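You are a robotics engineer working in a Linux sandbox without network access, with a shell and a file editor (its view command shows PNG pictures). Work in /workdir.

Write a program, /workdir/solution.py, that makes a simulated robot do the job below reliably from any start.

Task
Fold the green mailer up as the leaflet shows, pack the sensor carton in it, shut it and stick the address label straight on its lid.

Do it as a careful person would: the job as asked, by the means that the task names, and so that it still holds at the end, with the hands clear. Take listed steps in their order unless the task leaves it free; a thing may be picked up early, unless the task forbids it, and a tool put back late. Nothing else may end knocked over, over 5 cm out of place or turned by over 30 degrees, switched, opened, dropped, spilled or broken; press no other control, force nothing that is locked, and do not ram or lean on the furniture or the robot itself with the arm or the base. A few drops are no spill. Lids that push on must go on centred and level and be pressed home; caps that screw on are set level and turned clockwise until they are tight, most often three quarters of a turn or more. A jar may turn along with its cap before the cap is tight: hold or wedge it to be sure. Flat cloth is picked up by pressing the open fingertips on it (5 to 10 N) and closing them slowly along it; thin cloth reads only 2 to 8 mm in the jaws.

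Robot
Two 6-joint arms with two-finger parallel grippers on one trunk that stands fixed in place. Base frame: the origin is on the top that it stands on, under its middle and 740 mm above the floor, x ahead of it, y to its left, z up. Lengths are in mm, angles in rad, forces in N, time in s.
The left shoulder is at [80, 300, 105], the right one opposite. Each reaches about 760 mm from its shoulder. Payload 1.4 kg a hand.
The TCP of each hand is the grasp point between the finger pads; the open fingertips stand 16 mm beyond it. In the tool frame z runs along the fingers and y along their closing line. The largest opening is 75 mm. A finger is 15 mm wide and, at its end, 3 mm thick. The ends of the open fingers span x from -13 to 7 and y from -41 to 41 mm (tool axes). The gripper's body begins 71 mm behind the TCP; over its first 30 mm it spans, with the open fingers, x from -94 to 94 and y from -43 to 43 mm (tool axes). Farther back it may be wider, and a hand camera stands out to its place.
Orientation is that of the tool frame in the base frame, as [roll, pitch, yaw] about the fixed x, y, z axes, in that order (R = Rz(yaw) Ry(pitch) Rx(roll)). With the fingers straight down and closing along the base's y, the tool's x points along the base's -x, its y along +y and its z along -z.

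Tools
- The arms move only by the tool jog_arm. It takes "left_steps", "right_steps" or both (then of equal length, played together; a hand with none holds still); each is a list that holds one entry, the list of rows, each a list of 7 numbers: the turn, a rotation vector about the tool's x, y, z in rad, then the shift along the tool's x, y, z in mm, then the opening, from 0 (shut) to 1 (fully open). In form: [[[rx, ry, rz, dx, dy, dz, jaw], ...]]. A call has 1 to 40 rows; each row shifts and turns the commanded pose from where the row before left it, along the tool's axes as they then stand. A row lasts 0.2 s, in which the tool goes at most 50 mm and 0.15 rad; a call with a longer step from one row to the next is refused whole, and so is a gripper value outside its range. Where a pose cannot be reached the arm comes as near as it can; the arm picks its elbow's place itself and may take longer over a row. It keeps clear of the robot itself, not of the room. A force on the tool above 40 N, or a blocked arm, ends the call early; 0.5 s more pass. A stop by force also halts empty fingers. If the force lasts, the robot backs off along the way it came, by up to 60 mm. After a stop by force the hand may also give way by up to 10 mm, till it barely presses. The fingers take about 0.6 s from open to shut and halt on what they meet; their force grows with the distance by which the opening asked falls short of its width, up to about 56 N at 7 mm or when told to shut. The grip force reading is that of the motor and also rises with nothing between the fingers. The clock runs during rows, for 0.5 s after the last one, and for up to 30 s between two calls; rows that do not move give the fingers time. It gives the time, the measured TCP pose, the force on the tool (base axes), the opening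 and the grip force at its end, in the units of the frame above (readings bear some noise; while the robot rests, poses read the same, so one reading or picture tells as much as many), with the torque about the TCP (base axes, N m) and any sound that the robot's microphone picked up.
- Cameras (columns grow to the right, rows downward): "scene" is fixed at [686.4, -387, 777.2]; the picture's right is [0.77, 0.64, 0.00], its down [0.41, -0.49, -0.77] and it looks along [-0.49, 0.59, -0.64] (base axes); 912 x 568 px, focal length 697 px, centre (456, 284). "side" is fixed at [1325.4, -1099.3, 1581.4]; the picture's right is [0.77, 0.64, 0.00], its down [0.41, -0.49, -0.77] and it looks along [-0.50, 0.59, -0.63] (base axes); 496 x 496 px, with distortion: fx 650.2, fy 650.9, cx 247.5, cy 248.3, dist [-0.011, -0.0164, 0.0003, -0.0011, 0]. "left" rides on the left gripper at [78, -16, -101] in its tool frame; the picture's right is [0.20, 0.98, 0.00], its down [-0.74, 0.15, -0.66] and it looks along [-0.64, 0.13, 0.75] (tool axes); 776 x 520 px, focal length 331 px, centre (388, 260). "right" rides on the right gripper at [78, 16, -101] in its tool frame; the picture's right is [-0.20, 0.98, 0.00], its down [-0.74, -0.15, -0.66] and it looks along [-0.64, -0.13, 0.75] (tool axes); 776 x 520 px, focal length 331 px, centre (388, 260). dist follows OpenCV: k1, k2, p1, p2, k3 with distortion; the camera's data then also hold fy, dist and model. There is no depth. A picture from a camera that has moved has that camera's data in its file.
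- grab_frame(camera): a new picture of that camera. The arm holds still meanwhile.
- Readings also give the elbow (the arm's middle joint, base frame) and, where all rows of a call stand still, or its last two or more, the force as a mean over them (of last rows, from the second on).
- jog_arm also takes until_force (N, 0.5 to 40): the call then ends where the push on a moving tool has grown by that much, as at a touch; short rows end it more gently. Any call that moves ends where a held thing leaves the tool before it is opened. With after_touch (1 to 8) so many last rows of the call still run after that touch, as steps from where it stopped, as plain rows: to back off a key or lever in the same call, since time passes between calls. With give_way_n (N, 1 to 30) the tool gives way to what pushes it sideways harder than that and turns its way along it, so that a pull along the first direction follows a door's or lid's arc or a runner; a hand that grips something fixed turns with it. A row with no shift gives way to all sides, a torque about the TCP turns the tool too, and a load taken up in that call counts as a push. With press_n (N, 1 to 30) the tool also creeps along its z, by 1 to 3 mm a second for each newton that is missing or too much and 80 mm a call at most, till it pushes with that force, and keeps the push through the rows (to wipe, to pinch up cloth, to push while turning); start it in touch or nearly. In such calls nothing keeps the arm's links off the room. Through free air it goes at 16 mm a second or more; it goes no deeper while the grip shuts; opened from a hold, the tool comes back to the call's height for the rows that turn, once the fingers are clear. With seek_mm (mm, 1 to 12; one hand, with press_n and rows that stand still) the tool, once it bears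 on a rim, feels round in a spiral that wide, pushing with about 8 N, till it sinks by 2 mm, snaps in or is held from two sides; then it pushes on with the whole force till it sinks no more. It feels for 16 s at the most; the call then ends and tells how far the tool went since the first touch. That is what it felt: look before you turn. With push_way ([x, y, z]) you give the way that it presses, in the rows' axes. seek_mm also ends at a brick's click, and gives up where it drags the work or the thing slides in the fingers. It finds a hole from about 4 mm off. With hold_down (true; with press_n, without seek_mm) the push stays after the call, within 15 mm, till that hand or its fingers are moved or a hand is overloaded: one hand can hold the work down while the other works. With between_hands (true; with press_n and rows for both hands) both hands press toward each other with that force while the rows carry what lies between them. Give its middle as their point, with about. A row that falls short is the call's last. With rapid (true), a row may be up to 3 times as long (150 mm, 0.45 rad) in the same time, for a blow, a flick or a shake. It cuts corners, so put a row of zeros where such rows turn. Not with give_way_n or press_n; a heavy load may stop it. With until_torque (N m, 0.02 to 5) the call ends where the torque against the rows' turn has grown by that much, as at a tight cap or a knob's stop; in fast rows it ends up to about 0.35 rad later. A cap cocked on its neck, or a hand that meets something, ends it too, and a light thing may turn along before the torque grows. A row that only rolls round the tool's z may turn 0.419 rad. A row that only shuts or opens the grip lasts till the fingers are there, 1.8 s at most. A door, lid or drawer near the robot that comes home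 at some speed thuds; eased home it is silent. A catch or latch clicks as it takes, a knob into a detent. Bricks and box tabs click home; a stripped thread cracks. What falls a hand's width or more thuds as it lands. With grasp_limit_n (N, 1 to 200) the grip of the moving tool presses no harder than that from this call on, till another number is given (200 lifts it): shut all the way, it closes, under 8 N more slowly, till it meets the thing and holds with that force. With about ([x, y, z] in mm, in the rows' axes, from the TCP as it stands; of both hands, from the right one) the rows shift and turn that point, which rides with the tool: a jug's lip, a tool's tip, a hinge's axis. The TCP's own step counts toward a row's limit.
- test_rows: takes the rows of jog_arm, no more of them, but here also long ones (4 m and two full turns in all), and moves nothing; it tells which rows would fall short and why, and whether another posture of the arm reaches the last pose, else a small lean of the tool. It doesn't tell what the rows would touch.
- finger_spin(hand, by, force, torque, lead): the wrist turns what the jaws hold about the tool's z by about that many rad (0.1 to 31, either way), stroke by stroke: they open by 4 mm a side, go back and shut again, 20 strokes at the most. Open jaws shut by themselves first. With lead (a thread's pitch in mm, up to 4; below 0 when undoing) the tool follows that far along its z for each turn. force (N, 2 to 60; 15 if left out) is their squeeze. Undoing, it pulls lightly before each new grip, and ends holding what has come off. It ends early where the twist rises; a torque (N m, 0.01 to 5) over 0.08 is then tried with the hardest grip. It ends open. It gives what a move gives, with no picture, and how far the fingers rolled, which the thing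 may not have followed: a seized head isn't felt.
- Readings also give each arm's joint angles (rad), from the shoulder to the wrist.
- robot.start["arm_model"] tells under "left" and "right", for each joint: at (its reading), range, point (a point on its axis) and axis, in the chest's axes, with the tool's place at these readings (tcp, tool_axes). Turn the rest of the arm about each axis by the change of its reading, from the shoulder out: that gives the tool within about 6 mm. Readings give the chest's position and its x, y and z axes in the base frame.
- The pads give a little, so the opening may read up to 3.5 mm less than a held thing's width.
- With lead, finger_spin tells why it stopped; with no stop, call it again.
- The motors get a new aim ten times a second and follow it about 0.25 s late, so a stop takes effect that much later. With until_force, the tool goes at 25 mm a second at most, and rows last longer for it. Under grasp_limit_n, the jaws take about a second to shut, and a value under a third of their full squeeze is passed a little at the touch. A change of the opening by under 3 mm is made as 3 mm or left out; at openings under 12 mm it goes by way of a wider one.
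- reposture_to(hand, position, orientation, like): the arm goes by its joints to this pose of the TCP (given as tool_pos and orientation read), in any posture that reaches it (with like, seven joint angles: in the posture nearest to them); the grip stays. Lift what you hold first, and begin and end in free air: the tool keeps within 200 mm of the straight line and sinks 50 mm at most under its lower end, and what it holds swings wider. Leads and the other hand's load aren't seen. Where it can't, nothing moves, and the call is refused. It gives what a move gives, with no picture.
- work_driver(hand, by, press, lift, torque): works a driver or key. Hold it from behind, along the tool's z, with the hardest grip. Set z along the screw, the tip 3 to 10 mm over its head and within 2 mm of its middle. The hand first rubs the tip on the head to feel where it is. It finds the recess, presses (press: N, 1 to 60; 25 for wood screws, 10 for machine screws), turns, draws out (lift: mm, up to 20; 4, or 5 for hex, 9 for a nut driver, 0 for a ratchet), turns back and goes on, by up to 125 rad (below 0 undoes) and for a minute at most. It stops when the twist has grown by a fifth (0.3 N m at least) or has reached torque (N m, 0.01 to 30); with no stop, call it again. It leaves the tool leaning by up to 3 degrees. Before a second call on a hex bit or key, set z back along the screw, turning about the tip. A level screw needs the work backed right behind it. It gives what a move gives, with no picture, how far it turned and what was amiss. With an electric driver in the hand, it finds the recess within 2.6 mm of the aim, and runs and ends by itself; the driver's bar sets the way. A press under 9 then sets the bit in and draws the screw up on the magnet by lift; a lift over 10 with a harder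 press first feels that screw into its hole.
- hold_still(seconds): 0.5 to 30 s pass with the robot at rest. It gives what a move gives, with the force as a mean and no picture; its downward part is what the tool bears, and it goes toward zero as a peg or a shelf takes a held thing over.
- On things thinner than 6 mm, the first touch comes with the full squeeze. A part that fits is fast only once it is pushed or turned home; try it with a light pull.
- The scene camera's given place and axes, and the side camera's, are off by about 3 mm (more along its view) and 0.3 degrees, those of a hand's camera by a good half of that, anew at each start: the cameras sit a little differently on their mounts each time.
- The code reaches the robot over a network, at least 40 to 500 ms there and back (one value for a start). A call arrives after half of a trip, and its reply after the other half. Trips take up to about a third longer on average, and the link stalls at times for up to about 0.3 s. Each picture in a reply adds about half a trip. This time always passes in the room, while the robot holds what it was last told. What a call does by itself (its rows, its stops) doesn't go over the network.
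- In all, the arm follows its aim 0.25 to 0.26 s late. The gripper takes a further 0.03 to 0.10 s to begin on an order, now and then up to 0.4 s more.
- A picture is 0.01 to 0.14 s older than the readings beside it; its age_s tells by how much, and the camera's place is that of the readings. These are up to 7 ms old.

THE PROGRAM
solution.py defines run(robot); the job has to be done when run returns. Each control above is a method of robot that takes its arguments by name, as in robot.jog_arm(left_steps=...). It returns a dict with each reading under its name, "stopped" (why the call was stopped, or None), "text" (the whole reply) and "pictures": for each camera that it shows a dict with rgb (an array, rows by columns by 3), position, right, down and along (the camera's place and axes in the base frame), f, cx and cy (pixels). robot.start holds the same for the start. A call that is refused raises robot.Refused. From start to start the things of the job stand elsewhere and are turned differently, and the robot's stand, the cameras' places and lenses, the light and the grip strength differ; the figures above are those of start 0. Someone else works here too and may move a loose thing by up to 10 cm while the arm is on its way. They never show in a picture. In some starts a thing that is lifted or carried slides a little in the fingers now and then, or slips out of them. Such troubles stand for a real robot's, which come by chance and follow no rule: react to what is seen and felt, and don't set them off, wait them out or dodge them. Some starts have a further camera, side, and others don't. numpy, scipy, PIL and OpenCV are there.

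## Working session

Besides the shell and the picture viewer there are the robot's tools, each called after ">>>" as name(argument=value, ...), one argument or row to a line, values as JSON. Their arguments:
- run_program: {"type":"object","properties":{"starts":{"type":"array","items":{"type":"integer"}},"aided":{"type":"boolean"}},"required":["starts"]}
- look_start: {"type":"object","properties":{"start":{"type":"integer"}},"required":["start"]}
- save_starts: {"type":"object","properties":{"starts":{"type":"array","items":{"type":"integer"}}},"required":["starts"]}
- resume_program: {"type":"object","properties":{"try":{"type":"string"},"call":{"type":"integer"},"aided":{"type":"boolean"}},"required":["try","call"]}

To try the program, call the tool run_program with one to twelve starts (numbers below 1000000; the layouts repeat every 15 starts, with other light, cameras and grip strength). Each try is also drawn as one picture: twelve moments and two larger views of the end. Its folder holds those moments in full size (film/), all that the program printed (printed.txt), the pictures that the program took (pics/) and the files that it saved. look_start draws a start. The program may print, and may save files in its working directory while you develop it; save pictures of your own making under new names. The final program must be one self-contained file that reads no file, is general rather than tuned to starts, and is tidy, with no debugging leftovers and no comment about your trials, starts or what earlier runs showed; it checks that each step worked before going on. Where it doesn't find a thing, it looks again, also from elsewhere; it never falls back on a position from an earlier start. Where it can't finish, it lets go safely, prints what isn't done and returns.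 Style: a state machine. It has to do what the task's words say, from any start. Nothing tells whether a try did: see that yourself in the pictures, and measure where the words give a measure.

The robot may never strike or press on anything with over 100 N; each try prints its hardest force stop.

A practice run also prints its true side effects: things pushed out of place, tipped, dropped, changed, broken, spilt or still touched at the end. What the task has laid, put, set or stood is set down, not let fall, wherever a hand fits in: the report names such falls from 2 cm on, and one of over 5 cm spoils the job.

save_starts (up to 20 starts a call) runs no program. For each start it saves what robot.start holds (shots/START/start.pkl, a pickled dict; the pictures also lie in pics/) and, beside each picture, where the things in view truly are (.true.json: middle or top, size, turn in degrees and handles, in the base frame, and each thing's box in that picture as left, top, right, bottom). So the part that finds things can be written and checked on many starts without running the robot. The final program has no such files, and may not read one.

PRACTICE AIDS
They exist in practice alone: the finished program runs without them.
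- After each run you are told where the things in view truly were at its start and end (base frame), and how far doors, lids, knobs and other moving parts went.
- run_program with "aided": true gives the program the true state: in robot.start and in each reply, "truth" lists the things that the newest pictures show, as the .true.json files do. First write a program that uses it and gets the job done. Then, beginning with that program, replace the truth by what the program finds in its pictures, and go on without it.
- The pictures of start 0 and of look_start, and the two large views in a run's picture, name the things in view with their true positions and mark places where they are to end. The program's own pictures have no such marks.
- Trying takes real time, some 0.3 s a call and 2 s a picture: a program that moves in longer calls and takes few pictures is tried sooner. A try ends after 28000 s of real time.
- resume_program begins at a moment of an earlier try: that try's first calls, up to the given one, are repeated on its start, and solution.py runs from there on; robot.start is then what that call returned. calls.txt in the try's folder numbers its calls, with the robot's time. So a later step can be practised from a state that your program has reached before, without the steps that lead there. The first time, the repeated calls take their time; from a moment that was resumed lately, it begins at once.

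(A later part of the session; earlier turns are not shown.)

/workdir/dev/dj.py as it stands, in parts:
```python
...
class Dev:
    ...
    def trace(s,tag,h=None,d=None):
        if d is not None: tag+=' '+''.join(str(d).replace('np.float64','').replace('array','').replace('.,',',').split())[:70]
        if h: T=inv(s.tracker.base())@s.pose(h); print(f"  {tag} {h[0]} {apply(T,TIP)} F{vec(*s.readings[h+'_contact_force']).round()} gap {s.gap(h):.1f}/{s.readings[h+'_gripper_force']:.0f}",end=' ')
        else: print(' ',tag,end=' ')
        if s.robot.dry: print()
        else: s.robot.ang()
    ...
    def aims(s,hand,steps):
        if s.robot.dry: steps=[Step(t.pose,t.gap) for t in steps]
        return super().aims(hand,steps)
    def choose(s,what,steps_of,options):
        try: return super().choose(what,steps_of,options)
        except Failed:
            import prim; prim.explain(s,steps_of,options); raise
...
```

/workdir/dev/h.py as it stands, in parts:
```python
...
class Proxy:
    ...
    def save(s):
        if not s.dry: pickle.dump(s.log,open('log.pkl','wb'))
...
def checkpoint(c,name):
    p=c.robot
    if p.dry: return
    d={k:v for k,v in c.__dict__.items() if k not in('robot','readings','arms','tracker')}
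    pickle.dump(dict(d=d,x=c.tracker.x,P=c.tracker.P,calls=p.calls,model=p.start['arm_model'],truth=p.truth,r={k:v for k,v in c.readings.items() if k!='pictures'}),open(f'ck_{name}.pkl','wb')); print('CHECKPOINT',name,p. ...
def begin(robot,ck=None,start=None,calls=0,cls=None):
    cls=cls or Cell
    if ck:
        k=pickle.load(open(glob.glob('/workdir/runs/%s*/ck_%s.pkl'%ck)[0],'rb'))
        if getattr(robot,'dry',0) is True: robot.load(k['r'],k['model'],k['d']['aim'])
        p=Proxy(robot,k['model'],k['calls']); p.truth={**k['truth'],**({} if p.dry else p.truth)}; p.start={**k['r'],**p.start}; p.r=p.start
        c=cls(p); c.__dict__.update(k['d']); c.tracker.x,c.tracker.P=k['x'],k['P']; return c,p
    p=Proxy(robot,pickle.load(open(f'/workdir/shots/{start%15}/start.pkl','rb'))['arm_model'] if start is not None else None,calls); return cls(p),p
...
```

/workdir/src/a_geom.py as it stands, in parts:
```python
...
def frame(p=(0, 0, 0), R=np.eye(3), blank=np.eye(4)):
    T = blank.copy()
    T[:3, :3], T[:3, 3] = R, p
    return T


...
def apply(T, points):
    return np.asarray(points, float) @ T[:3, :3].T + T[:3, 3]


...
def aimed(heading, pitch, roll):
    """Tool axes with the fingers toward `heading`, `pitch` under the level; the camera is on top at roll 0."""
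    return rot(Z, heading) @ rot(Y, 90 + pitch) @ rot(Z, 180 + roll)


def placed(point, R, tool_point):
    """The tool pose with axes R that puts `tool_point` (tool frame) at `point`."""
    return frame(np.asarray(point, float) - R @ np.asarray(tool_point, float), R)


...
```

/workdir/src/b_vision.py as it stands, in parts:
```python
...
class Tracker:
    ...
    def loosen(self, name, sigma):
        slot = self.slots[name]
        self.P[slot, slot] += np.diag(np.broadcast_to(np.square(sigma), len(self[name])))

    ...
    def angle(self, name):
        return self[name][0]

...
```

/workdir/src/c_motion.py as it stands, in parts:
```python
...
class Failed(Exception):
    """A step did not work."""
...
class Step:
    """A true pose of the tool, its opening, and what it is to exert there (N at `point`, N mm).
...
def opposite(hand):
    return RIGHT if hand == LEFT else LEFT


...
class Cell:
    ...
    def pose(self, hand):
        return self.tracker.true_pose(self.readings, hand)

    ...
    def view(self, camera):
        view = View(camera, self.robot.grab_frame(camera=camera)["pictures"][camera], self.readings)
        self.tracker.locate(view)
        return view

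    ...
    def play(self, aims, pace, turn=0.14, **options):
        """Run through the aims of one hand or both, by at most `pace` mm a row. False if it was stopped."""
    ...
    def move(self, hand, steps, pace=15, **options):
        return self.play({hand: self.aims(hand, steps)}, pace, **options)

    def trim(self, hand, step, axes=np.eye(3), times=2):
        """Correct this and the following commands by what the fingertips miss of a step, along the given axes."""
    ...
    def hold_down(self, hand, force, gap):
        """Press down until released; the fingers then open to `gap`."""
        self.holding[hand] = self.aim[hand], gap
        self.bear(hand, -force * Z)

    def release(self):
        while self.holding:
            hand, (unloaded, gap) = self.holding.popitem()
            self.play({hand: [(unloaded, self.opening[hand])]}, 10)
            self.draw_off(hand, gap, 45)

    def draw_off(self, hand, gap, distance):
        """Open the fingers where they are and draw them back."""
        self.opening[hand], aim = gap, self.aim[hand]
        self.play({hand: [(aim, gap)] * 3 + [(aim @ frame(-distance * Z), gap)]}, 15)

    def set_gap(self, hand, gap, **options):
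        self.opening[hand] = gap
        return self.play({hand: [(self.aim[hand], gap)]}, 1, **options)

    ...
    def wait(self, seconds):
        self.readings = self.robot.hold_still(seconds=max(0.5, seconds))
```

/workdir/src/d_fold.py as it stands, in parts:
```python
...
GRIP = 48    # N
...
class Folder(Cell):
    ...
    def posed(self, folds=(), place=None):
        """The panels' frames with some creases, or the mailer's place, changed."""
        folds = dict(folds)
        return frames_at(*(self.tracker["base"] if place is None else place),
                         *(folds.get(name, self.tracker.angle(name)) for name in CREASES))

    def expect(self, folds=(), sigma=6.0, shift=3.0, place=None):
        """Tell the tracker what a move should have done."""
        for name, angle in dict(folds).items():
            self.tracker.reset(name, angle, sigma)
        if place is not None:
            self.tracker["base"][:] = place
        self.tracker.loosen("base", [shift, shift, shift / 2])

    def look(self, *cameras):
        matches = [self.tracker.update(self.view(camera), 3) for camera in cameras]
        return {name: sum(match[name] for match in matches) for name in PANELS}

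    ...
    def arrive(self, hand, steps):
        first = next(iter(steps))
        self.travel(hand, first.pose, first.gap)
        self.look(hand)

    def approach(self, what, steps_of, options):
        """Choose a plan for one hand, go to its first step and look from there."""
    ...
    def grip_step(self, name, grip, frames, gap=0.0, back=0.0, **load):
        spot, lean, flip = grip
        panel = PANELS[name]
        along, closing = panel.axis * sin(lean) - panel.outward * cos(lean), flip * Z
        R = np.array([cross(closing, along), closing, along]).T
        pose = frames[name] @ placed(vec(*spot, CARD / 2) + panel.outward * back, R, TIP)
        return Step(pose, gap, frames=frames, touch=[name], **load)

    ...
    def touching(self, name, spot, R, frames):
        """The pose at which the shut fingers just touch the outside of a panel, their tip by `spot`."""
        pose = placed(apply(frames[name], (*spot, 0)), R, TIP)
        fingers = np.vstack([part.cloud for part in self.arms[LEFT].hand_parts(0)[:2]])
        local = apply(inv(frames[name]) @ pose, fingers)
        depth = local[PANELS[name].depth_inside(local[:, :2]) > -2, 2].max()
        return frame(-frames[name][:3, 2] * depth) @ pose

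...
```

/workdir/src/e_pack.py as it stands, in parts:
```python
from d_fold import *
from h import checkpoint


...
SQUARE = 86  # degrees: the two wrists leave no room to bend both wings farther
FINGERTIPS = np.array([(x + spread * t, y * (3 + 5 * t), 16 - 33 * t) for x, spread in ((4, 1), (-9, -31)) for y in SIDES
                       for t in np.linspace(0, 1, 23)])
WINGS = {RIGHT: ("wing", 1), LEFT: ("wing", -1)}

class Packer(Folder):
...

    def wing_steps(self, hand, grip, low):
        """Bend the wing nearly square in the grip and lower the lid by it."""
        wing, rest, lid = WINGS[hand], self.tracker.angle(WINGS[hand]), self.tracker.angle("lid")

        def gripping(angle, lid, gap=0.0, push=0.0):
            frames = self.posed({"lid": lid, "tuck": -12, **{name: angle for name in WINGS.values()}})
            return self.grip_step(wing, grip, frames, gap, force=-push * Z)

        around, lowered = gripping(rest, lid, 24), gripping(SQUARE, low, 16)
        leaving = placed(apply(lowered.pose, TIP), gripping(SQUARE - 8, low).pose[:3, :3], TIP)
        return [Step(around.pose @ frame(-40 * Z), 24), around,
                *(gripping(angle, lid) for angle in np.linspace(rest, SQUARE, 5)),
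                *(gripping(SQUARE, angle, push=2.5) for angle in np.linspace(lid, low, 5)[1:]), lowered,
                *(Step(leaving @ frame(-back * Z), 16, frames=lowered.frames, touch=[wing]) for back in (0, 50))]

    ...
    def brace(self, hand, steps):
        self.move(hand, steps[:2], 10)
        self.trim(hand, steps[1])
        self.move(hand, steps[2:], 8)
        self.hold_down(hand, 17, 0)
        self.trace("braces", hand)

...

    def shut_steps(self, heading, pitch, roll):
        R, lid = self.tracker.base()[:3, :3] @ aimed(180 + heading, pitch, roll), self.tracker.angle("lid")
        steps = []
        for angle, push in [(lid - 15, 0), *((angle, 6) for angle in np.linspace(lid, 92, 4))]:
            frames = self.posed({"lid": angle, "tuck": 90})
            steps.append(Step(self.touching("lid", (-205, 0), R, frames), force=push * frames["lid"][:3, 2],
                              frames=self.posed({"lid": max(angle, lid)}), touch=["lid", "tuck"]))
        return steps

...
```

```bash
cd /workdir; cp src/e_pack.py dev/old_e_pack_wedge.txt; python3 - <<'E'
s=open('src/e_pack.py').read()
old=s[s.index("    def wing_steps("):s.index("    def shut_steps(")]
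new='''    def brace(self, hand):
        """Hold the mailer down by the top of a side wall."""
        side = WINGS[hand][1]

        def steps_of(heading, pitch, roll):
            base = self.tracker.base()
            R = base[:3, :3] @ aimed(-side * (90 + heading), pitch, side * roll)
            down = placed(apply(base, (22, side * 83, WALL + 7)), R, TIP)
            return [Step(frame(18 * Z - R[:, 2] * 20) @ down), Step(frame(5 * Z) @ down),
                    *[Step(frame(-3 * Z) @ down, force=-2 * Z)] * 3]

        options = [(-heading / 10 - abs(roll - 180) / 30, hand, (heading, pitch, roll))
                   for heading, pitch, roll in product((0, 15, 30), (25, 35, 45), (180, 135, 225, 90, 270))]
        _, details = self.approach("brace the mailer", steps_of, options)
        steps = steps_of(*details)
        self.move(hand, steps[:2], 10)
        self.trim(hand, steps[1])
        self.move(hand, steps[2:], 10)
        self.hold_down(hand, 17, 0)
        self.trace("braces", hand)

    def with_both(self, what, steps_of, options):
        """Bring both hands to the first of their steps; give a function that plays the others together."""
        plans = {hand: self.choose(what, steps_of, [(bonus, hand, (hand, *details)) for bonus, details in options])[1]
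                 for hand in HANDS}
        self.trace(what, LEFT, plans)
        for hand in HANDS:
            self.arrive(hand, steps_of(*plans[hand]))
        steps = {hand: steps_of(*plans[hand]) for hand in HANDS}

        def together(first, last, pace, **options):
            if not self.play({hand: self.aims(hand, steps[hand][first:last]) for hand in HANDS}, pace, **options):
                raise Failed("the hands were stopped, about to " + what)
            self.trace("step %d" % last, LEFT); self.trace("", RIGHT)

        return together

    # Wings and tuck flap are creased while the lid stands upright: the wings first, for the flap would be in the way.

    def wing_steps(self, hand, lean, flip):
        wing = WINGS[hand]
        grip, rest = ((-188, wing[1] * 106), wing[1] * lean, wing[1] * flip), self.tracker.angle(wing)

        def gripping(angle, gap=0.0, back=0.0):
            step = self.grip_step(wing, grip, self.posed({name: angle for name in WINGS.values()}), gap)
            step.pose = step.pose @ frame(-back * Z)
            return step

        return [gripping(rest, 24, 40), gripping(rest, 24), *map(gripping, np.linspace(rest, SQUARE, 5)),
                gripping(68), gripping(50), *(gripping(50, 20, back) for back in (0, 0, 45))]

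    def crease_wings(self):
        together = self.with_both("crease the wings", self.wing_steps,
                                  [(0, details) for details in product((30, 37, 44, 51), SIDES)])
        together(0, 2, 12)
        together(2, 3, 12, grasp_limit_n=GRIP)
        together(3, 7, 12)
        self.wait(4)
        together(7, 12, 12)
        self.expect({name: 50 for name in WINGS.values()}, 5, 4)
        self.tracker.loosen("lid", 3)
        self.look("scene", *HANDS)

    def crease_tuck(self):
        """The other hand braces the mailer."""
        (holder,), start = self.holding, (self.tracker.angle("lid"), self.tracker.angle("tuck"))
        hand = opposite(holder)
        side = WINGS[hand][1]

        def gripping(grip, lid, tuck, gap=0.0, back=0.0, moment=0.0):
            frames = self.posed({"lid": lid, "tuck": tuck})
            step = self.grip_step("tuck", grip, frames, gap, torque=moment * frames["tuck"][:3, 1],
                                  force=-moment / 110 * frames["lid"][:3, 2])
            step.pose, step.point = step.pose @ frame(-back * Z), apply(inv(step.pose), apply(frames["tuck"], (-225, 0, 0)))
            return step

        def steps_of(grip, top):
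            return [*(gripping(grip, *start, 24, back) for back in (45, 0)),
                    *(gripping(grip, lid, tuck, moment=70 + 4 * tuck) for lid, tuck in np.linspace(start, (-6, top), 7)[1:]),
                    *(gripping(grip, 0, tuck, moment=moment) for tuck, moment in ((0.8 * top, 200), (0.58 * top, 0))),
                    *(gripping(grip, 0, 0.58 * top, 20, back) for back in (0, 0, 45))]

        options = [(top / 2, hand, (((-250, side * across), -side * lean, flip), top))
                   for top, across, lean, flip in product((100, 94, 88, 82), (0, 25), (30, 38, 46, 54), SIDES)]
        _, details = self.approach("crease the tuck flap", steps_of, options)
        steps = steps_of(*details)
        self.move(hand, steps[:2], 12)
        self.set_gap(hand, 0, grasp_limit_n=GRIP)
        self.trace("gripped", hand)
        self.move(hand, steps[2:8], 10)
        self.trace("folded", hand)
        self.wait(5)
        self.move(hand, steps[8:], 12)
        self.expect({"lid": 0, "tuck": 0.56 * details[1]}, 6, 2)
        self.look("scene", hand)

    def pinch_tuck(self, gap, seconds):
        """One finger goes down behind the lid, the other pushes the flap over; shutting them presses the crease."""
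        (holder,), lid, rest = self.holding, self.tracker.angle("lid"), self.tracker.angle("tuck")
        hand = opposite(holder)
        side = WINGS[hand][1]

        def straddling(across, lean, flip, down, opening, slack, tuck, push):
            frames = self.posed({"lid": lid, "tuck": tuck})
            step = self.grip_step("lid", ((down - 225, side * across), -side * lean, flip), frames, opening,
                                  force=frames["lid"][:3, :3] @ vec(push, 0, -push * 0.3))
            step.pose[:3, 3] += frames["lid"][:3, 2] * ((opening - CARD) / 2 - slack)
            step.touch, step.point = ["lid", "tuck"], TIP + np.sign(step.pose[:3, 1] @ frames["lid"][:3, 2]) * Y * opening / 2
            return step

        def steps_of(*aim):
            clear = -51.5 * max(cos(rest), 0) - 22
            return [straddling(*aim, *stage) for stage in [
                (clear - 15, 48, 8, rest, 0), (clear, 48, 8, rest, 0), (-25, 48, 7, 70, 4), (-12, 48, 6, 90, 9),
                (5, 48, 4, 110, 12), (22, 46, 2, 130, 12), (24, (46 + gap) / 2, 1, 150, 5), (24, gap, 0, 170, 0),
                (24, 40, 2, 135, 3), (0, 60, 5, 105, 3), (-45, 66, 8, 95, 0)]]

        options = [(0, hand, aim) for aim in product((0, 25), (30, 38, 46), SIDES)]
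        _, aim = self.approach("press the flap's crease", steps_of, options)
        steps = steps_of(*aim)
        self.move(hand, steps[:2], 10)
        self.trim(hand, steps[1])
        self.correction[hand][:] = 0
        for i in range(2, 8):
            self.move(hand, steps[i:i + 1], 8, grasp_limit_n=GRIP); self.view(holder)
            self.trace("pinch %d" % i, hand)
        self.wait(seconds)
        self.move(hand, steps[8:], 10)
        self.expect({"lid": lid, "tuck": 95}, 8, 2)
        self.look("scene", hand)

    # A fingertip of each hand pushes a wing square; together they draw the lid down.

    def squeeze_steps(self, hand, heading, pitch, roll):
        wing, lid, rest = WINGS[hand], self.tracker.angle("lid"), self.tracker.angle(WINGS[hand])
        R = self.tracker.base()[:3, :3] @ aimed(-wing[1] * (90 + heading), pitch, wing[1] * roll)

        def pushing(lid, angle, push=0.0, drag=0.0):
            frames = self.posed({"lid": lid, **{name: angle for name in WINGS.values()}})
            return Step(self.touching(wing, (-195, wing[1] * 103), R, frames), touch=[wing],
                        force=push * frames[wing][:3, 2] - drag * Z,
                        frames=self.posed({"lid": lid, **{name: max(angle, rest) for name in WINGS.values()}}))

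        return [pushing(lid, rest - 45), pushing(lid, rest - 20),
                *(pushing(lid + 8 * t, rest + (87 - rest) * t, 8.5 * t) for t in np.linspace(0, 1, 5)),
                *(pushing(angle, 87, 8.5, 1.5 + angle / 30) for angle in np.linspace(lid + 8, 56, 6)[1:]),
                *(pushing(angle, 87, 8.5, 3.5) for angle in (62, 68))]

    def squeeze_wings(self):
        together = self.with_both("put the wings in", self.squeeze_steps, [
            (0, aim) for aim in product((0, 10), (30, 38, 45), (225, 270))])
        for i in range(1, 14):
            together(i, i + 1, 8); self.view(RIGHT)
        self.wait(8)
        for hand in HANDS: self.draw_off(hand, 0, 45); self.trace("off", hand)

'''
s=s.replace(old,new)
a=s.index('FINGERTIPS'); s=s[:a]+s[s.index('WINGS = {RIGHT'):]
s=s.replace('\nfrom h import checkpoint','')
open('src/e_pack.py','w').write(s)
E
cd dev; cat > exp.py <<'E'
from dj import *
from d_fold import *
CK=('032_start1','packed')
def go(c,p):
    c.berth=5; c.adrift=set(); c.correction={h:np.zeros(3) for h in HANDS}
    c.crease_wings(); checkpoint(c,'wings')
    c.brace(LEFT); c.crease_tuck(); checkpoint(c,'crease')
    c.pinch_tuck(0,10); c.wait(10); c.trace('rest'); checkpoint(c,'pinch')
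    c.release(); c.squeeze_wings(); c.wait(10); c.trace('end'); checkpoint(c,'in')
def run(robot):
    c,p=begin(robot,ck=CK,cls=J)
    try: go(c,p)
    finally: p.save()
E
python3 dry.py 032 2>&1 | grep -v '^   r\|step' | cut -c1-200
```

```text
  crease the wings {'left':('left',30,1),'right':('right',30,1)} l [  24.6 -402.4  144.4] F[ 0. -1.  0.] gap 0.0/46 
  brace the mailer (15,45,135) l [ 25.6 -96.6  97.2] F[ 0. -1.  0.] gap 2.4/46 
  braces l [  86.9 -138.8   -7.6] F[ 0. -1.  0.] gap 2.4/46 
  crease the tuck flap (((-250,0),-46,1),100) r [-62.3  32.5 226.2] F[-0.  1.  1.] gap 24.0/10 
  gripped r [-61.1   0.1 194.9] F[-0.  1.  1.] gap 2.4/10 
  folded r [-47.6   0.  168. ] F[-0.  1.  1.] gap 2.4/10 
  press the flap's crease (0,46,1) r [-48.3   0.1 236.1] F[-0.  1.  1.] gap 48.0/10 
  pinch 2 r [-46.2   0.1 195.3] F[-0.  1.  1.] gap 48.0/10 
  pinch 3 r [-44.8   0.1 182.4] F[-0.  1.  1.] gap 48.0/10 
  pinch 4 r [-42.4   0.1 165.4] F[-0.  1.  1.] gap 48.0/10 
  pinch 5 r [-40.9   0.1 148.5] F[-0.  1.  1.] gap 46.0/10 
  pinch 6 r [-51.3   0.1 146.2] F[-0.  1.  1.] gap 23.0/10 
  pinch 7 r [-61.8   0.1 145.9] F[-0.  1.  1.] gap 2.4/10 
  rest 
  put the wings in {'left':('left',0,30,225),'right':('right',0,30,225)} l [  29.5 -114.    93.5] F[ 0. -1.  0.] gap 2.4/46 
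  off l [  24.9 -122.1   89.8] F[ 0. -1.  0.] gap 2.4/46 
  off r [ 26.  121.2  91.6] F[-0.  1.  1.] gap 2.4/10 
  end 
dry ok, robot s 87.2 cpu 3.4
```

```bash
cd /workdir; ls; ls runs | tail -5; cat dev/exp.py; cat src/e_pack.py
```

```text
dev
pics
runs
shots
solution.py
src
start0
v
039_start1
040_start1
041_start1
042_start1
043_start1
from dj import *
from d_fold import *
CK=('032_start1','packed')
def go(c,p):
    c.berth=5; c.adrift=set(); c.correction={h:np.zeros(3) for h in HANDS}
    c.crease_wings(); checkpoint(c,'wings')
    c.brace(LEFT); c.crease_tuck(); checkpoint(c,'crease')
    c.pinch_tuck(0,10); c.wait(10); c.trace('rest'); checkpoint(c,'pinch')
    c.release(); c.squeeze_wings(); c.wait(10); c.trace('end'); checkpoint(c,'in')
def run(robot):
    c,p=begin(robot,ck=CK,cls=J)
    try: go(c,p)
    finally: p.save()
from d_fold import *


# ---------------------------------------------------------------- packing and shutting

CARTON = vec(115, 56, 32)
SQUARE = 86  # degrees: the two wrists leave no room to bend both wings farther
WINGS = {RIGHT: ("wing", 1), LEFT: ("wing", -1)}


class Packer(Folder):
    """Ways to pack the carton and to shut the lid over it."""

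    def carton_steps(self, carton, lean, flip, turn, tilt, shift):
        """The carton goes in tilted, so that the hand keeps off the open lid."""
        hold = placed((0, 0, 19), attitude(vec(sin(lean), 0, -cos(lean)), flip * X), TIP)
        goal = self.tracker.base() @ frame((shift, 0, CARD + CARTON[1] / 2 * sin(tilt)), rot(Y, tilt) @ rot(Z, turn))
        start, end = carton @ hold, goal @ hold
        lifted, over = frame(78 * Z) @ start, frame(goal[:3, 2] * 74) @ end
        touch = ["carton", "base"]
        return [Step(frame(55 * Z) @ start, 75), Step(start, 75, touch=touch),
                *(Step(blend(lifted, over, t), CARTON[1], touch=touch) for t in np.linspace(0, 1, 6)),
                Step(end, CARTON[1] + 5, frames=self.posed({"lid": -LID_BACK}), touch=touch)]

    def pack(self, carton):
        options = [(-abs(lean) / 10 - tilt / 4, hand, (lean, flip, turn, tilt, shift))
                   for hand, lean, flip, turn, tilt, shift
                   in product(HANDS, (0, 15, -15), SIDES, (90, -90), (6, 10, 14), (-8, -4, 0, 4))]
        hand, details = self.approach("pack the carton", partial(self.carton_steps, carton), options)
        steps = self.carton_steps(carton, *details)
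        self.move(hand, steps[:1])
        self.trim(hand, steps[0])
        self.move(hand, steps[1:2], 12)
        self.set_gap(hand, 0, grasp_limit_n=20)
        self.trace("gripped", hand)
        for step in steps[2:]:
            step.gap = 0
        self.move(hand, steps[2:-1], 20)
        self.trace("over", hand)
        self.view(hand)
        self.move(hand, steps[-1:], 10)
        self.trace("down", hand)
        self.draw_off(hand, CARTON[1] + 6, 70)
        del self.things["carton"]
        self.expect(shift=4)
        self.look("scene", hand)

    def brace(self, hand):
        """Hold the mailer down by the top of a side wall."""
        side = WINGS[hand][1]

        def steps_of(heading, pitch, roll):
            base = self.tracker.base()
            R = base[:3, :3] @ aimed(-side * (90 + heading), pitch, side * roll)
            down = placed(apply(base, (22, side * 83, WALL + 7)), R, TIP)
            return [Step(frame(18 * Z - R[:, 2] * 20) @ down), Step(frame(5 * Z) @ down),
                    *[Step(frame(-3 * Z) @ down, force=-2 * Z)] * 3]

        options = [(-heading / 10 - abs(roll - 180) / 30, hand, (heading, pitch, roll))
                   for heading, pitch, roll in product((0, 15, 30), (25, 35, 45), (180, 135, 225, 90, 270))]
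        _, details = self.approach("brace the mailer", steps_of, options)
        steps = steps_of(*details)
        self.move(hand, steps[:2], 10)
        self.trim(hand, steps[1])
        self.move(hand, steps[2:], 10)
        self.hold_down(hand, 17, 0)
        self.trace("braces", hand)

    def with_both(self, what, steps_of, options):
        """Bring both hands to the first of their steps; give a function that plays the others together."""
        plans = {hand: self.choose(what, steps_of, [(bonus, hand, (hand, *details)) for bonus, details in options])[1]
                 for hand in HANDS}
        self.trace(what, LEFT, plans)
        for hand in HANDS:
            self.arrive(hand, steps_of(*plans[hand]))
        steps = {hand: steps_of(*plans[hand]) for hand in HANDS}

        def together(first, last, pace, **options):
            if not self.play({hand: self.aims(hand, steps[hand][first:last]) for hand in HANDS}, pace, **options):
                raise Failed("the hands were stopped, about to " + what)
            self.trace("step %d" % last, LEFT); self.trace("", RIGHT)

        return together

    # Wings and tuck flap are creased while the lid stands upright: the wings first, for the flap would be in the way.

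    def wing_steps(self, hand, lean, flip):
        wing = WINGS[hand]
        grip, rest = ((-188, wing[1] * 106), wing[1] * lean, wing[1] * flip), self.tracker.angle(wing)

        def gripping(angle, gap=0.0, back=0.0):
            step = self.grip_step(wing, grip, self.posed({name: angle for name in WINGS.values()}), gap)
            step.pose = step.pose @ frame(-back * Z)
            return step

        return [gripping(rest, 24, 40), gripping(rest, 24), *map(gripping, np.linspace(rest, SQUARE, 5)),
                gripping(68), gripping(50), *(gripping(50, 20, back) for back in (0, 0, 45))]

    def crease_wings(self):
        together = self.with_both("crease the wings", self.wing_steps,
                                  [(0, details) for details in product((30, 37, 44, 51), SIDES)])
        together(0, 2, 12)
        together(2, 3, 12, grasp_limit_n=GRIP)
        together(3, 7, 12)
        self.wait(4)
        together(7, 12, 12)
        self.expect({name: 50 for name in WINGS.values()}, 5, 4)
        self.tracker.loosen("lid", 3)
        self.look("scene", *HANDS)

    def crease_tuck(self):
        """The other hand braces the mailer."""
        (holder,), start = self.holding, (self.tracker.angle("lid"), self.tracker.angle("tuck"))
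        hand = opposite(holder)
        side = WINGS[hand][1]

        def gripping(grip, lid, tuck, gap=0.0, back=0.0, moment=0.0):
            frames = self.posed({"lid": lid, "tuck": tuck})
            step = self.grip_step("tuck", grip, frames, gap, torque=moment * frames["tuck"][:3, 1],
                                  force=-moment / 110 * frames["lid"][:3, 2])
            step.pose, step.point = step.pose @ frame(-back * Z), apply(inv(step.pose), apply(frames["tuck"], (-225, 0, 0)))
            return step

        def steps_of(grip, top):
            return [*(gripping(grip, *start, 24, back) for back in (45, 0)),
                    *(gripping(grip, lid, tuck, moment=70 + 4 * tuck) for lid, tuck in np.linspace(start, (-6, top), 7)[1:]),
                    *(gripping(grip, 0, tuck, moment=moment) for tuck, moment in ((0.8 * top, 200), (0.58 * top, 0))),
                    *(gripping(grip, 0, 0.58 * top, 20, back) for back in (0, 0, 45))]

        options = [(top / 2, hand, (((-250, side * across), -side * lean, flip), top))
                   for top, across, lean, flip in product((100, 94, 88, 82), (0, 25), (30, 38, 46, 54), SIDES)]
        _, details = self.approach("crease the tuck flap", steps_of, options)
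        steps = steps_of(*details)
        self.move(hand, steps[:2], 12)
        self.set_gap(hand, 0, grasp_limit_n=GRIP)
        self.trace("gripped", hand)
        self.move(hand, steps[2:8], 10)
        self.trace("folded", hand)
        self.wait(5)
        self.move(hand, steps[8:], 12)
        self.expect({"lid": 0, "tuck": 0.56 * details[1]}, 6, 2)
        self.look("scene", hand)

    def pinch_tuck(self, gap, seconds):
        """One finger goes down behind the lid, the other pushes the flap over; shutting them presses the crease."""
        (holder,), lid, rest = self.holding, self.tracker.angle("lid"), self.tracker.angle("tuck")
        hand = opposite(holder)
        side = WINGS[hand][1]

        def straddling(across, lean, flip, down, opening, slack, tuck, push):
            frames = self.posed({"lid": lid, "tuck": tuck})
            step = self.grip_step("lid", ((down - 225, side * across), -side * lean, flip), frames, opening,
                                  force=frames["lid"][:3, :3] @ vec(push, 0, -push * 0.3))
            step.pose[:3, 3] += frames["lid"][:3, 2] * ((opening - CARD) / 2 - slack)
            step.touch, step.point = ["lid", "tuck"], TIP + np.sign(step.pose[:3, 1] @ frames["lid"][:3, 2]) * Y * opening / 2
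            return step

        def steps_of(*aim):
            clear = -51.5 * max(cos(rest), 0) - 22
            return [straddling(*aim, *stage) for stage in [
                (clear - 15, 48, 8, rest, 0), (clear, 48, 8, rest, 0), (-25, 48, 7, 70, 4), (-12, 48, 6, 90, 9),
                (5, 48, 4, 110, 12), (22, 46, 2, 130, 12), (24, (46 + gap) / 2, 1, 150, 5), (24, gap, 0, 170, 0),
                (24, 40, 2, 135, 3), (0, 60, 5, 105, 3), (-45, 66, 8, 95, 0)]]

        options = [(0, hand, aim) for aim in product((0, 25), (30, 38, 46), SIDES)]
        _, aim = self.approach("press the flap's crease", steps_of, options)
        steps = steps_of(*aim)
        self.move(hand, steps[:2], 10)
        self.trim(hand, steps[1])
        self.correction[hand][:] = 0
        for i in range(2, 8):
            self.move(hand, steps[i:i + 1], 8, grasp_limit_n=GRIP); self.view(holder)
            self.trace("pinch %d" % i, hand)
        self.wait(seconds)
        self.move(hand, steps[8:], 10)
        self.expect({"lid": lid, "tuck": 95}, 8, 2)
        self.look("scene", hand)

    # A fingertip of each hand pushes a wing square; together they draw the lid down.

    def squeeze_steps(self, hand, heading, pitch, roll):
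        wing, lid, rest = WINGS[hand], self.tracker.angle("lid"), self.tracker.angle(WINGS[hand])
        R = self.tracker.base()[:3, :3] @ aimed(-wing[1] * (90 + heading), pitch, wing[1] * roll)

        def pushing(lid, angle, push=0.0, drag=0.0):
            frames = self.posed({"lid": lid, **{name: angle for name in WINGS.values()}})
            return Step(self.touching(wing, (-195, wing[1] * 103), R, frames), touch=[wing],
                        force=push * frames[wing][:3, 2] - drag * Z,
                        frames=self.posed({"lid": lid, **{name: max(angle, rest) for name in WINGS.values()}}))

        return [pushing(lid, rest - 45), pushing(lid, rest - 20),
                *(pushing(lid + 8 * t, rest + (87 - rest) * t, 8.5 * t) for t in np.linspace(0, 1, 5)),
                *(pushing(angle, 87, 8.5, 1.5 + angle / 30) for angle in np.linspace(lid + 8, 56, 6)[1:]),
                *(pushing(angle, 87, 8.5, 3.5) for angle in (62, 68))]

    def squeeze_wings(self):
        together = self.with_both("put the wings in", self.squeeze_steps, [
            (0, aim) for aim in product((0, 10), (30, 38, 45), (225, 270))])
        for i in range(1, 14):
            together(i, i + 1, 8); self.view(RIGHT)
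        self.wait(8)
        for hand in HANDS: self.draw_off(hand, 0, 45); self.trace("off", hand)

    def shut_steps(self, heading, pitch, roll):
        R, lid = self.tracker.base()[:3, :3] @ aimed(180 + heading, pitch, roll), self.tracker.angle("lid")
        steps = []
        for angle, push in [(lid - 15, 0), *((angle, 6) for angle in np.linspace(lid, 92, 4))]:
            frames = self.posed({"lid": angle, "tuck": 90})
            steps.append(Step(self.touching("lid", (-205, 0), R, frames), force=push * frames["lid"][:3, 2],
                              frames=self.posed({"lid": max(angle, lid)}), touch=["lid", "tuck"]))
        return steps

    def shut_lid(self):
        self.release()
        options = [(pitch / 10 - heading / 10, hand, (WINGS[hand][1] * heading, pitch, WINGS[hand][1] * roll))
                   for hand, heading, pitch, roll in product(HANDS, (0, 30), (85, 70, 55), (180, 135, -135))]
        hand, details = self.approach("shut the lid", self.shut_steps, options)
        steps = self.shut_steps(*details)
        self.move(hand, steps, 6)
        self.trace("down", hand)
        self.bear(hand, -10 * Z)
        self.trace("pressed", hand)
        self.wait(8)
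        self.move(hand, steps[:1], 8)
        self.expect({"lid": 89, "tuck": 90}, 4, 3)
        self.look("scene", hand)
```

>>> resume_program(
  try="032_start1",
  call=296,
  aided=true,
)

```text
start 1: the program ran to its end; ended at 933 s after 97 calls; force stops 0; side effects: none; picture: runs/044_start1/film.png
truly, at the start (base frame, mm): green mailer middle [199.0, 242.0, 2.0], turned 103.0 degrees; sensor carton middle [136.0, -116.0, 16.0], turned 91.0 degrees; green mailer inside top [195.0, 241.0, 3.0], turned 103.0 degrees; address label middle [124.0, 554.0, 75.0], turned 91.0 degrees; green mailer front wall middle [282.0, 262.0, 2.0], turned to 0.0 degrees (shut 90.0, open 0.0); green mailer right front ear middle [256.0, 368.0, 2.0], turned to -0.0 degrees (shut 90.0, open 0.0); green mailer left front ear middle [307.0, 154.0, 2.0], turned to -0.0 degrees (shut 90.0, open 0.0); green mailer right outer wall middle [172.0, 356.0, 2.0], turned to -0.0 degrees (shut 90.0, open 0.0); green mailer left outer wall middle [226.0, 127.0, 2.0], turned to -0.0 degrees (shut 90.0, open 0.0); green mailer right wall top middle [164.0, 388.0, 2.0], turned to 0.0 degrees (shut 90.0, open 0.0); green mailer left wall top middle [234.0, 96.0, 2.0], turned to 0.0 degrees (shut 90.0, open 0.0); green mailer right inner wall middle [157.0, 418.0, 2.0], turned to 0.0 degrees (shut 90.0, open 0.0); green mailer left inner wall middle [241.0, 65.0, 2.0], turned to 0.0 degrees (shut 90.0, open 0.0); green mailer back wall middle [116.0, 222.0, 2.0], turned to -0.0 degrees (shut 90.0, open 0.0); green mailer right back ear middle [92.0, 329.0, 2.0], turned to 0.0 degrees (shut 90.0, open 0.0); green mailer left back ear middle [143.0, 115.0, 2.0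], turned to 0.0 degrees (shut 90.0, open 0.0)
truly, at the end (base frame, mm): green mailer middle [197.0, 5.0, 2.0], turned -114.0 degrees; sensor carton middle [194.0, 11.0, 19.0], turned 65.0 degrees; green mailer inside top [201.0, 3.0, 3.0], turned -114.0 degrees; address label middle [124.0, 554.0, 75.0], turned 91.0 degrees; green mailer right lid wing middle [194.0, -94.0, 115.0], turned to 46.9 degrees (shut 90.0, open 0.0); green mailer left lid wing middle [268.0, 73.0, 115.0], turned to 49.4 degrees (shut 90.0, open 0.0); green mailer left wall top middle [232.0, 83.0, 60.0], turned to 78.7 degrees (shut 90.0, open 0.0); green mailer lid middle [246.0, -16.0, 114.0], turned to 1.6 degrees (shut 90.0, open 0.0); green mailer right wall top middle [163.0, -73.0, 60.0], turned to 80.2 degrees (shut 90.0, open 0.0); green mailer left outer wall middle [233.0, 86.0, 31.0], turned to 89.6 degrees (shut 90.0, open 0.0); green mailer right back ear middle [191.0, -85.0, 29.0], turned to 89.5 degrees (shut 90.0, open 0.0); green mailer left inner wall middle [230.0, 79.0, 32.0], turned to 100.5 degrees (shut 90.0, open 0.0); green mailer left front ear middle [203.0, 96.0, 29.0], turned to 89.5 degrees (shut 90.0, open 0.0); green mailer right inner wall middle [164.0, -69.0, 32.0], turned to 99.0 degrees (shut 90.0, open 0.0); green mailer right outer wall middle [161.0, -76.0, 31.0], turned to 89.6 degrees (shut 90.0, open 0.0); green mailer tuck flap middle [223.0, -6.0, 182.0], turned to 56.7 degrees (shut 90.0, open 0.0)
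truly, parts that move: green mailer front wall turns from 90 (shut) to 0 (open) degrees: 0 at the start, 0 to 89.6 on the way, 89.6 at the end; green mailer right front ear turns from 90 (shut) to 0 (open) degrees: -0 at the start, -0 to 89.5 on the way, 89.5 at the end; green mailer left front ear turns from 90 (shut) to 0 (open) degrees: -0 at the start, -0 to 89.5 on the way, 89.5 at the end; green mailer right outer wall turns from 90 (shut) to 0 (open) degrees: -0 at the start, -0 to 89.6 on the way, 89.6 at the end; green mailer left outer wall turns from 90 (shut) to 0 (open) degrees: -0 at the start, -0 to 90.4 on the way, 89.6 at the end; green mailer right wall top turns from 90 (shut) to 0 (open) degrees: 0 at the start, 0 to 80.2 on the way, 80.2 at the end; green mailer left wall top turns from 90 (shut) to 0 (open) degrees: 0 at the start, 0 to 78.7 on the way, 78.7 at the end; green mailer right inner wall turns from 90 (shut) to 0 (open) degrees: 0 at the start, 0 to 99.3 on the way, 99 at the end
7.8] F[1. 1. 0.] gap 0.0/34 LI=2 w-=55 w+=53 TU=57 | [278.   8. 167.] 0 c368
   r [-25.7  93.7 139.8] F[ 1. -0. -0.] gap 0.0/45 LI=2 w-=55 w+=53 TU=57 | [278.   8. 167.] 0 c368
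  step 5 l [-18.3 -83.7 139.7] F[-1.  0. -0.] gap 0.0/33 LI=3 w-=57 w+=53 TU=57 | [258.  10. 164.] 0 c370
   r [-17.4  85.7 141.7] F[ 1. -1. -0.] gap 0.0/46 LI=3 w-=57 w+=53 TU=57 | [258.  10. 164.] 0 c370
  step 6 l [ -9.3 -71.8 142.8] F[2. 0. 1.] gap 0.0/34 LI=2 w-=51 w+=47 TU=57 | [238.   8. 165.] 0 c372
   r [-14.9  73.5 146.4] F[ 1.  0. -0.] gap 0.0/45 LI=2 w-=51 w+=47 TU=57 | [238.   8. 165.] 0 c372
  step 7 l [ -7.4 -65.2 144.7] F[1. 1. 0.] gap 0.0/34 LI=2 w-=51 w+=47 TU=57 | [234.   4. 165.] 0 c374
   r [-16.9  61.4 154.4] F[ 1. -0. -0.] gap 0.0/45 LI=2 w-=51 w+=47 TU=57 | [234.   4. 165.] 0 c374
  step 8 l [  4.4 -66.4 133.2] F[ 1. -0. -0.] gap 0.0/34 LI=4 w-=50 w+=47 TU=57 | [228.   2. 165.] 0 c376
   r [ -5.6  65.9 140.2] F[ 0. -1. -0.] gap 0.0/45 LI=4 w-=50 w+=47 TU=57 | [228.   2. 165.] 0 c376
  step 9 l [ 13.4 -67.4 122.6] F[-0. -0. -0.] gap 0.0/34 LI=4 w-=52 w+=47 TU=57 | [221.   2. 163.] 0 c378
   r [  2.7  65.7 130.8] F[ 1. -0.  0.] gap 0.0/46 LI=4 w-=52 w+=47 TU=57 | [221.   2. 163.] 0 c378
  step 10 l [ 23.3 -68.1 111.3] F[ 0. -0. -0.] gap 0.0/34 LI=4 w-=52 w+=47 TU=57 | [212.   2. 161.] 0 c380
   r [ 10.1  66.4 120. ] F[ 1. -1. -0.] gap 0.0/45 LI=4 w-=52 w+=47 TU=57 | [212.   2. 161.] 0 c380
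  step 11 l [ 29.2 -68.7  98.1] F[1. 0. 1.] gap 0.0/33 LI=4 w-=54 w+=47 TU=57 | [206.   2. 160.] 0 c382
   r [ 16.8  66.8 108.3] F[ 1. -0.  1.] gap 0.0/45 LI=4 w-=54 w+=47 TU=57 | [206.   2. 160.] 0 c382
  step 12 l [ 34.5 -69.9  85.3] F[-0. -0.  0.] gap 0.0/34 LI=3 w-=50 w+=47 TU=57 | [201.   3. 158.] 0 c384
   r [21.5 67.8 94.9] F[2. 0. 1.] gap 0.0/45 LI=3 w-=50 w+=47 TU=57 | [201.   3. 158.] 0 c384
  step 13 l [ 38.2 -70.6  76.9] F[ 1. -0.  0.] gap 0.0/34 LI=2 w-=50 w+=47 TU=57 | [199.   3. 157.] 0 c386
   r [22.3 69.  86.3] F[ 0. -1.  1.] gap 0.0/46 LI=2 w-=50 w+=47 TU=57 | [199.   3. 157.] 0 c386
  step 14 l [ 38.5 -70.   67.2] F[1. 0. 1.] gap 0.0/34 LI=2 w-=49 w+=47 TU=57 | [198.   5. 156.] 0 c388
   r [24.3 67.5 78.7] F[ 0. -1.  1.] gap 0.0/45 LI=2 w-=49 w+=47 TU=57 | [198.   5. 156.] 0 c388
  off l [  45.8 -109.2   84.6] F[-2.  0.  0.] gap 0.0/34 LI=2 w-=49 w+=47 TU=57 | [198.   5. 156.] 0 c391
  off r [ 29.  102.5 101.6] F[-1.  0. -1.] gap 0.0/45 LI=2 w-=49 w+=47 TU=57 | [197.   5. 156.] 0 c392
  end LI=2 w-=49 w+=47 TU=57 | [197.   5. 156.] 0 c393
CHECKPOINT in 393
```

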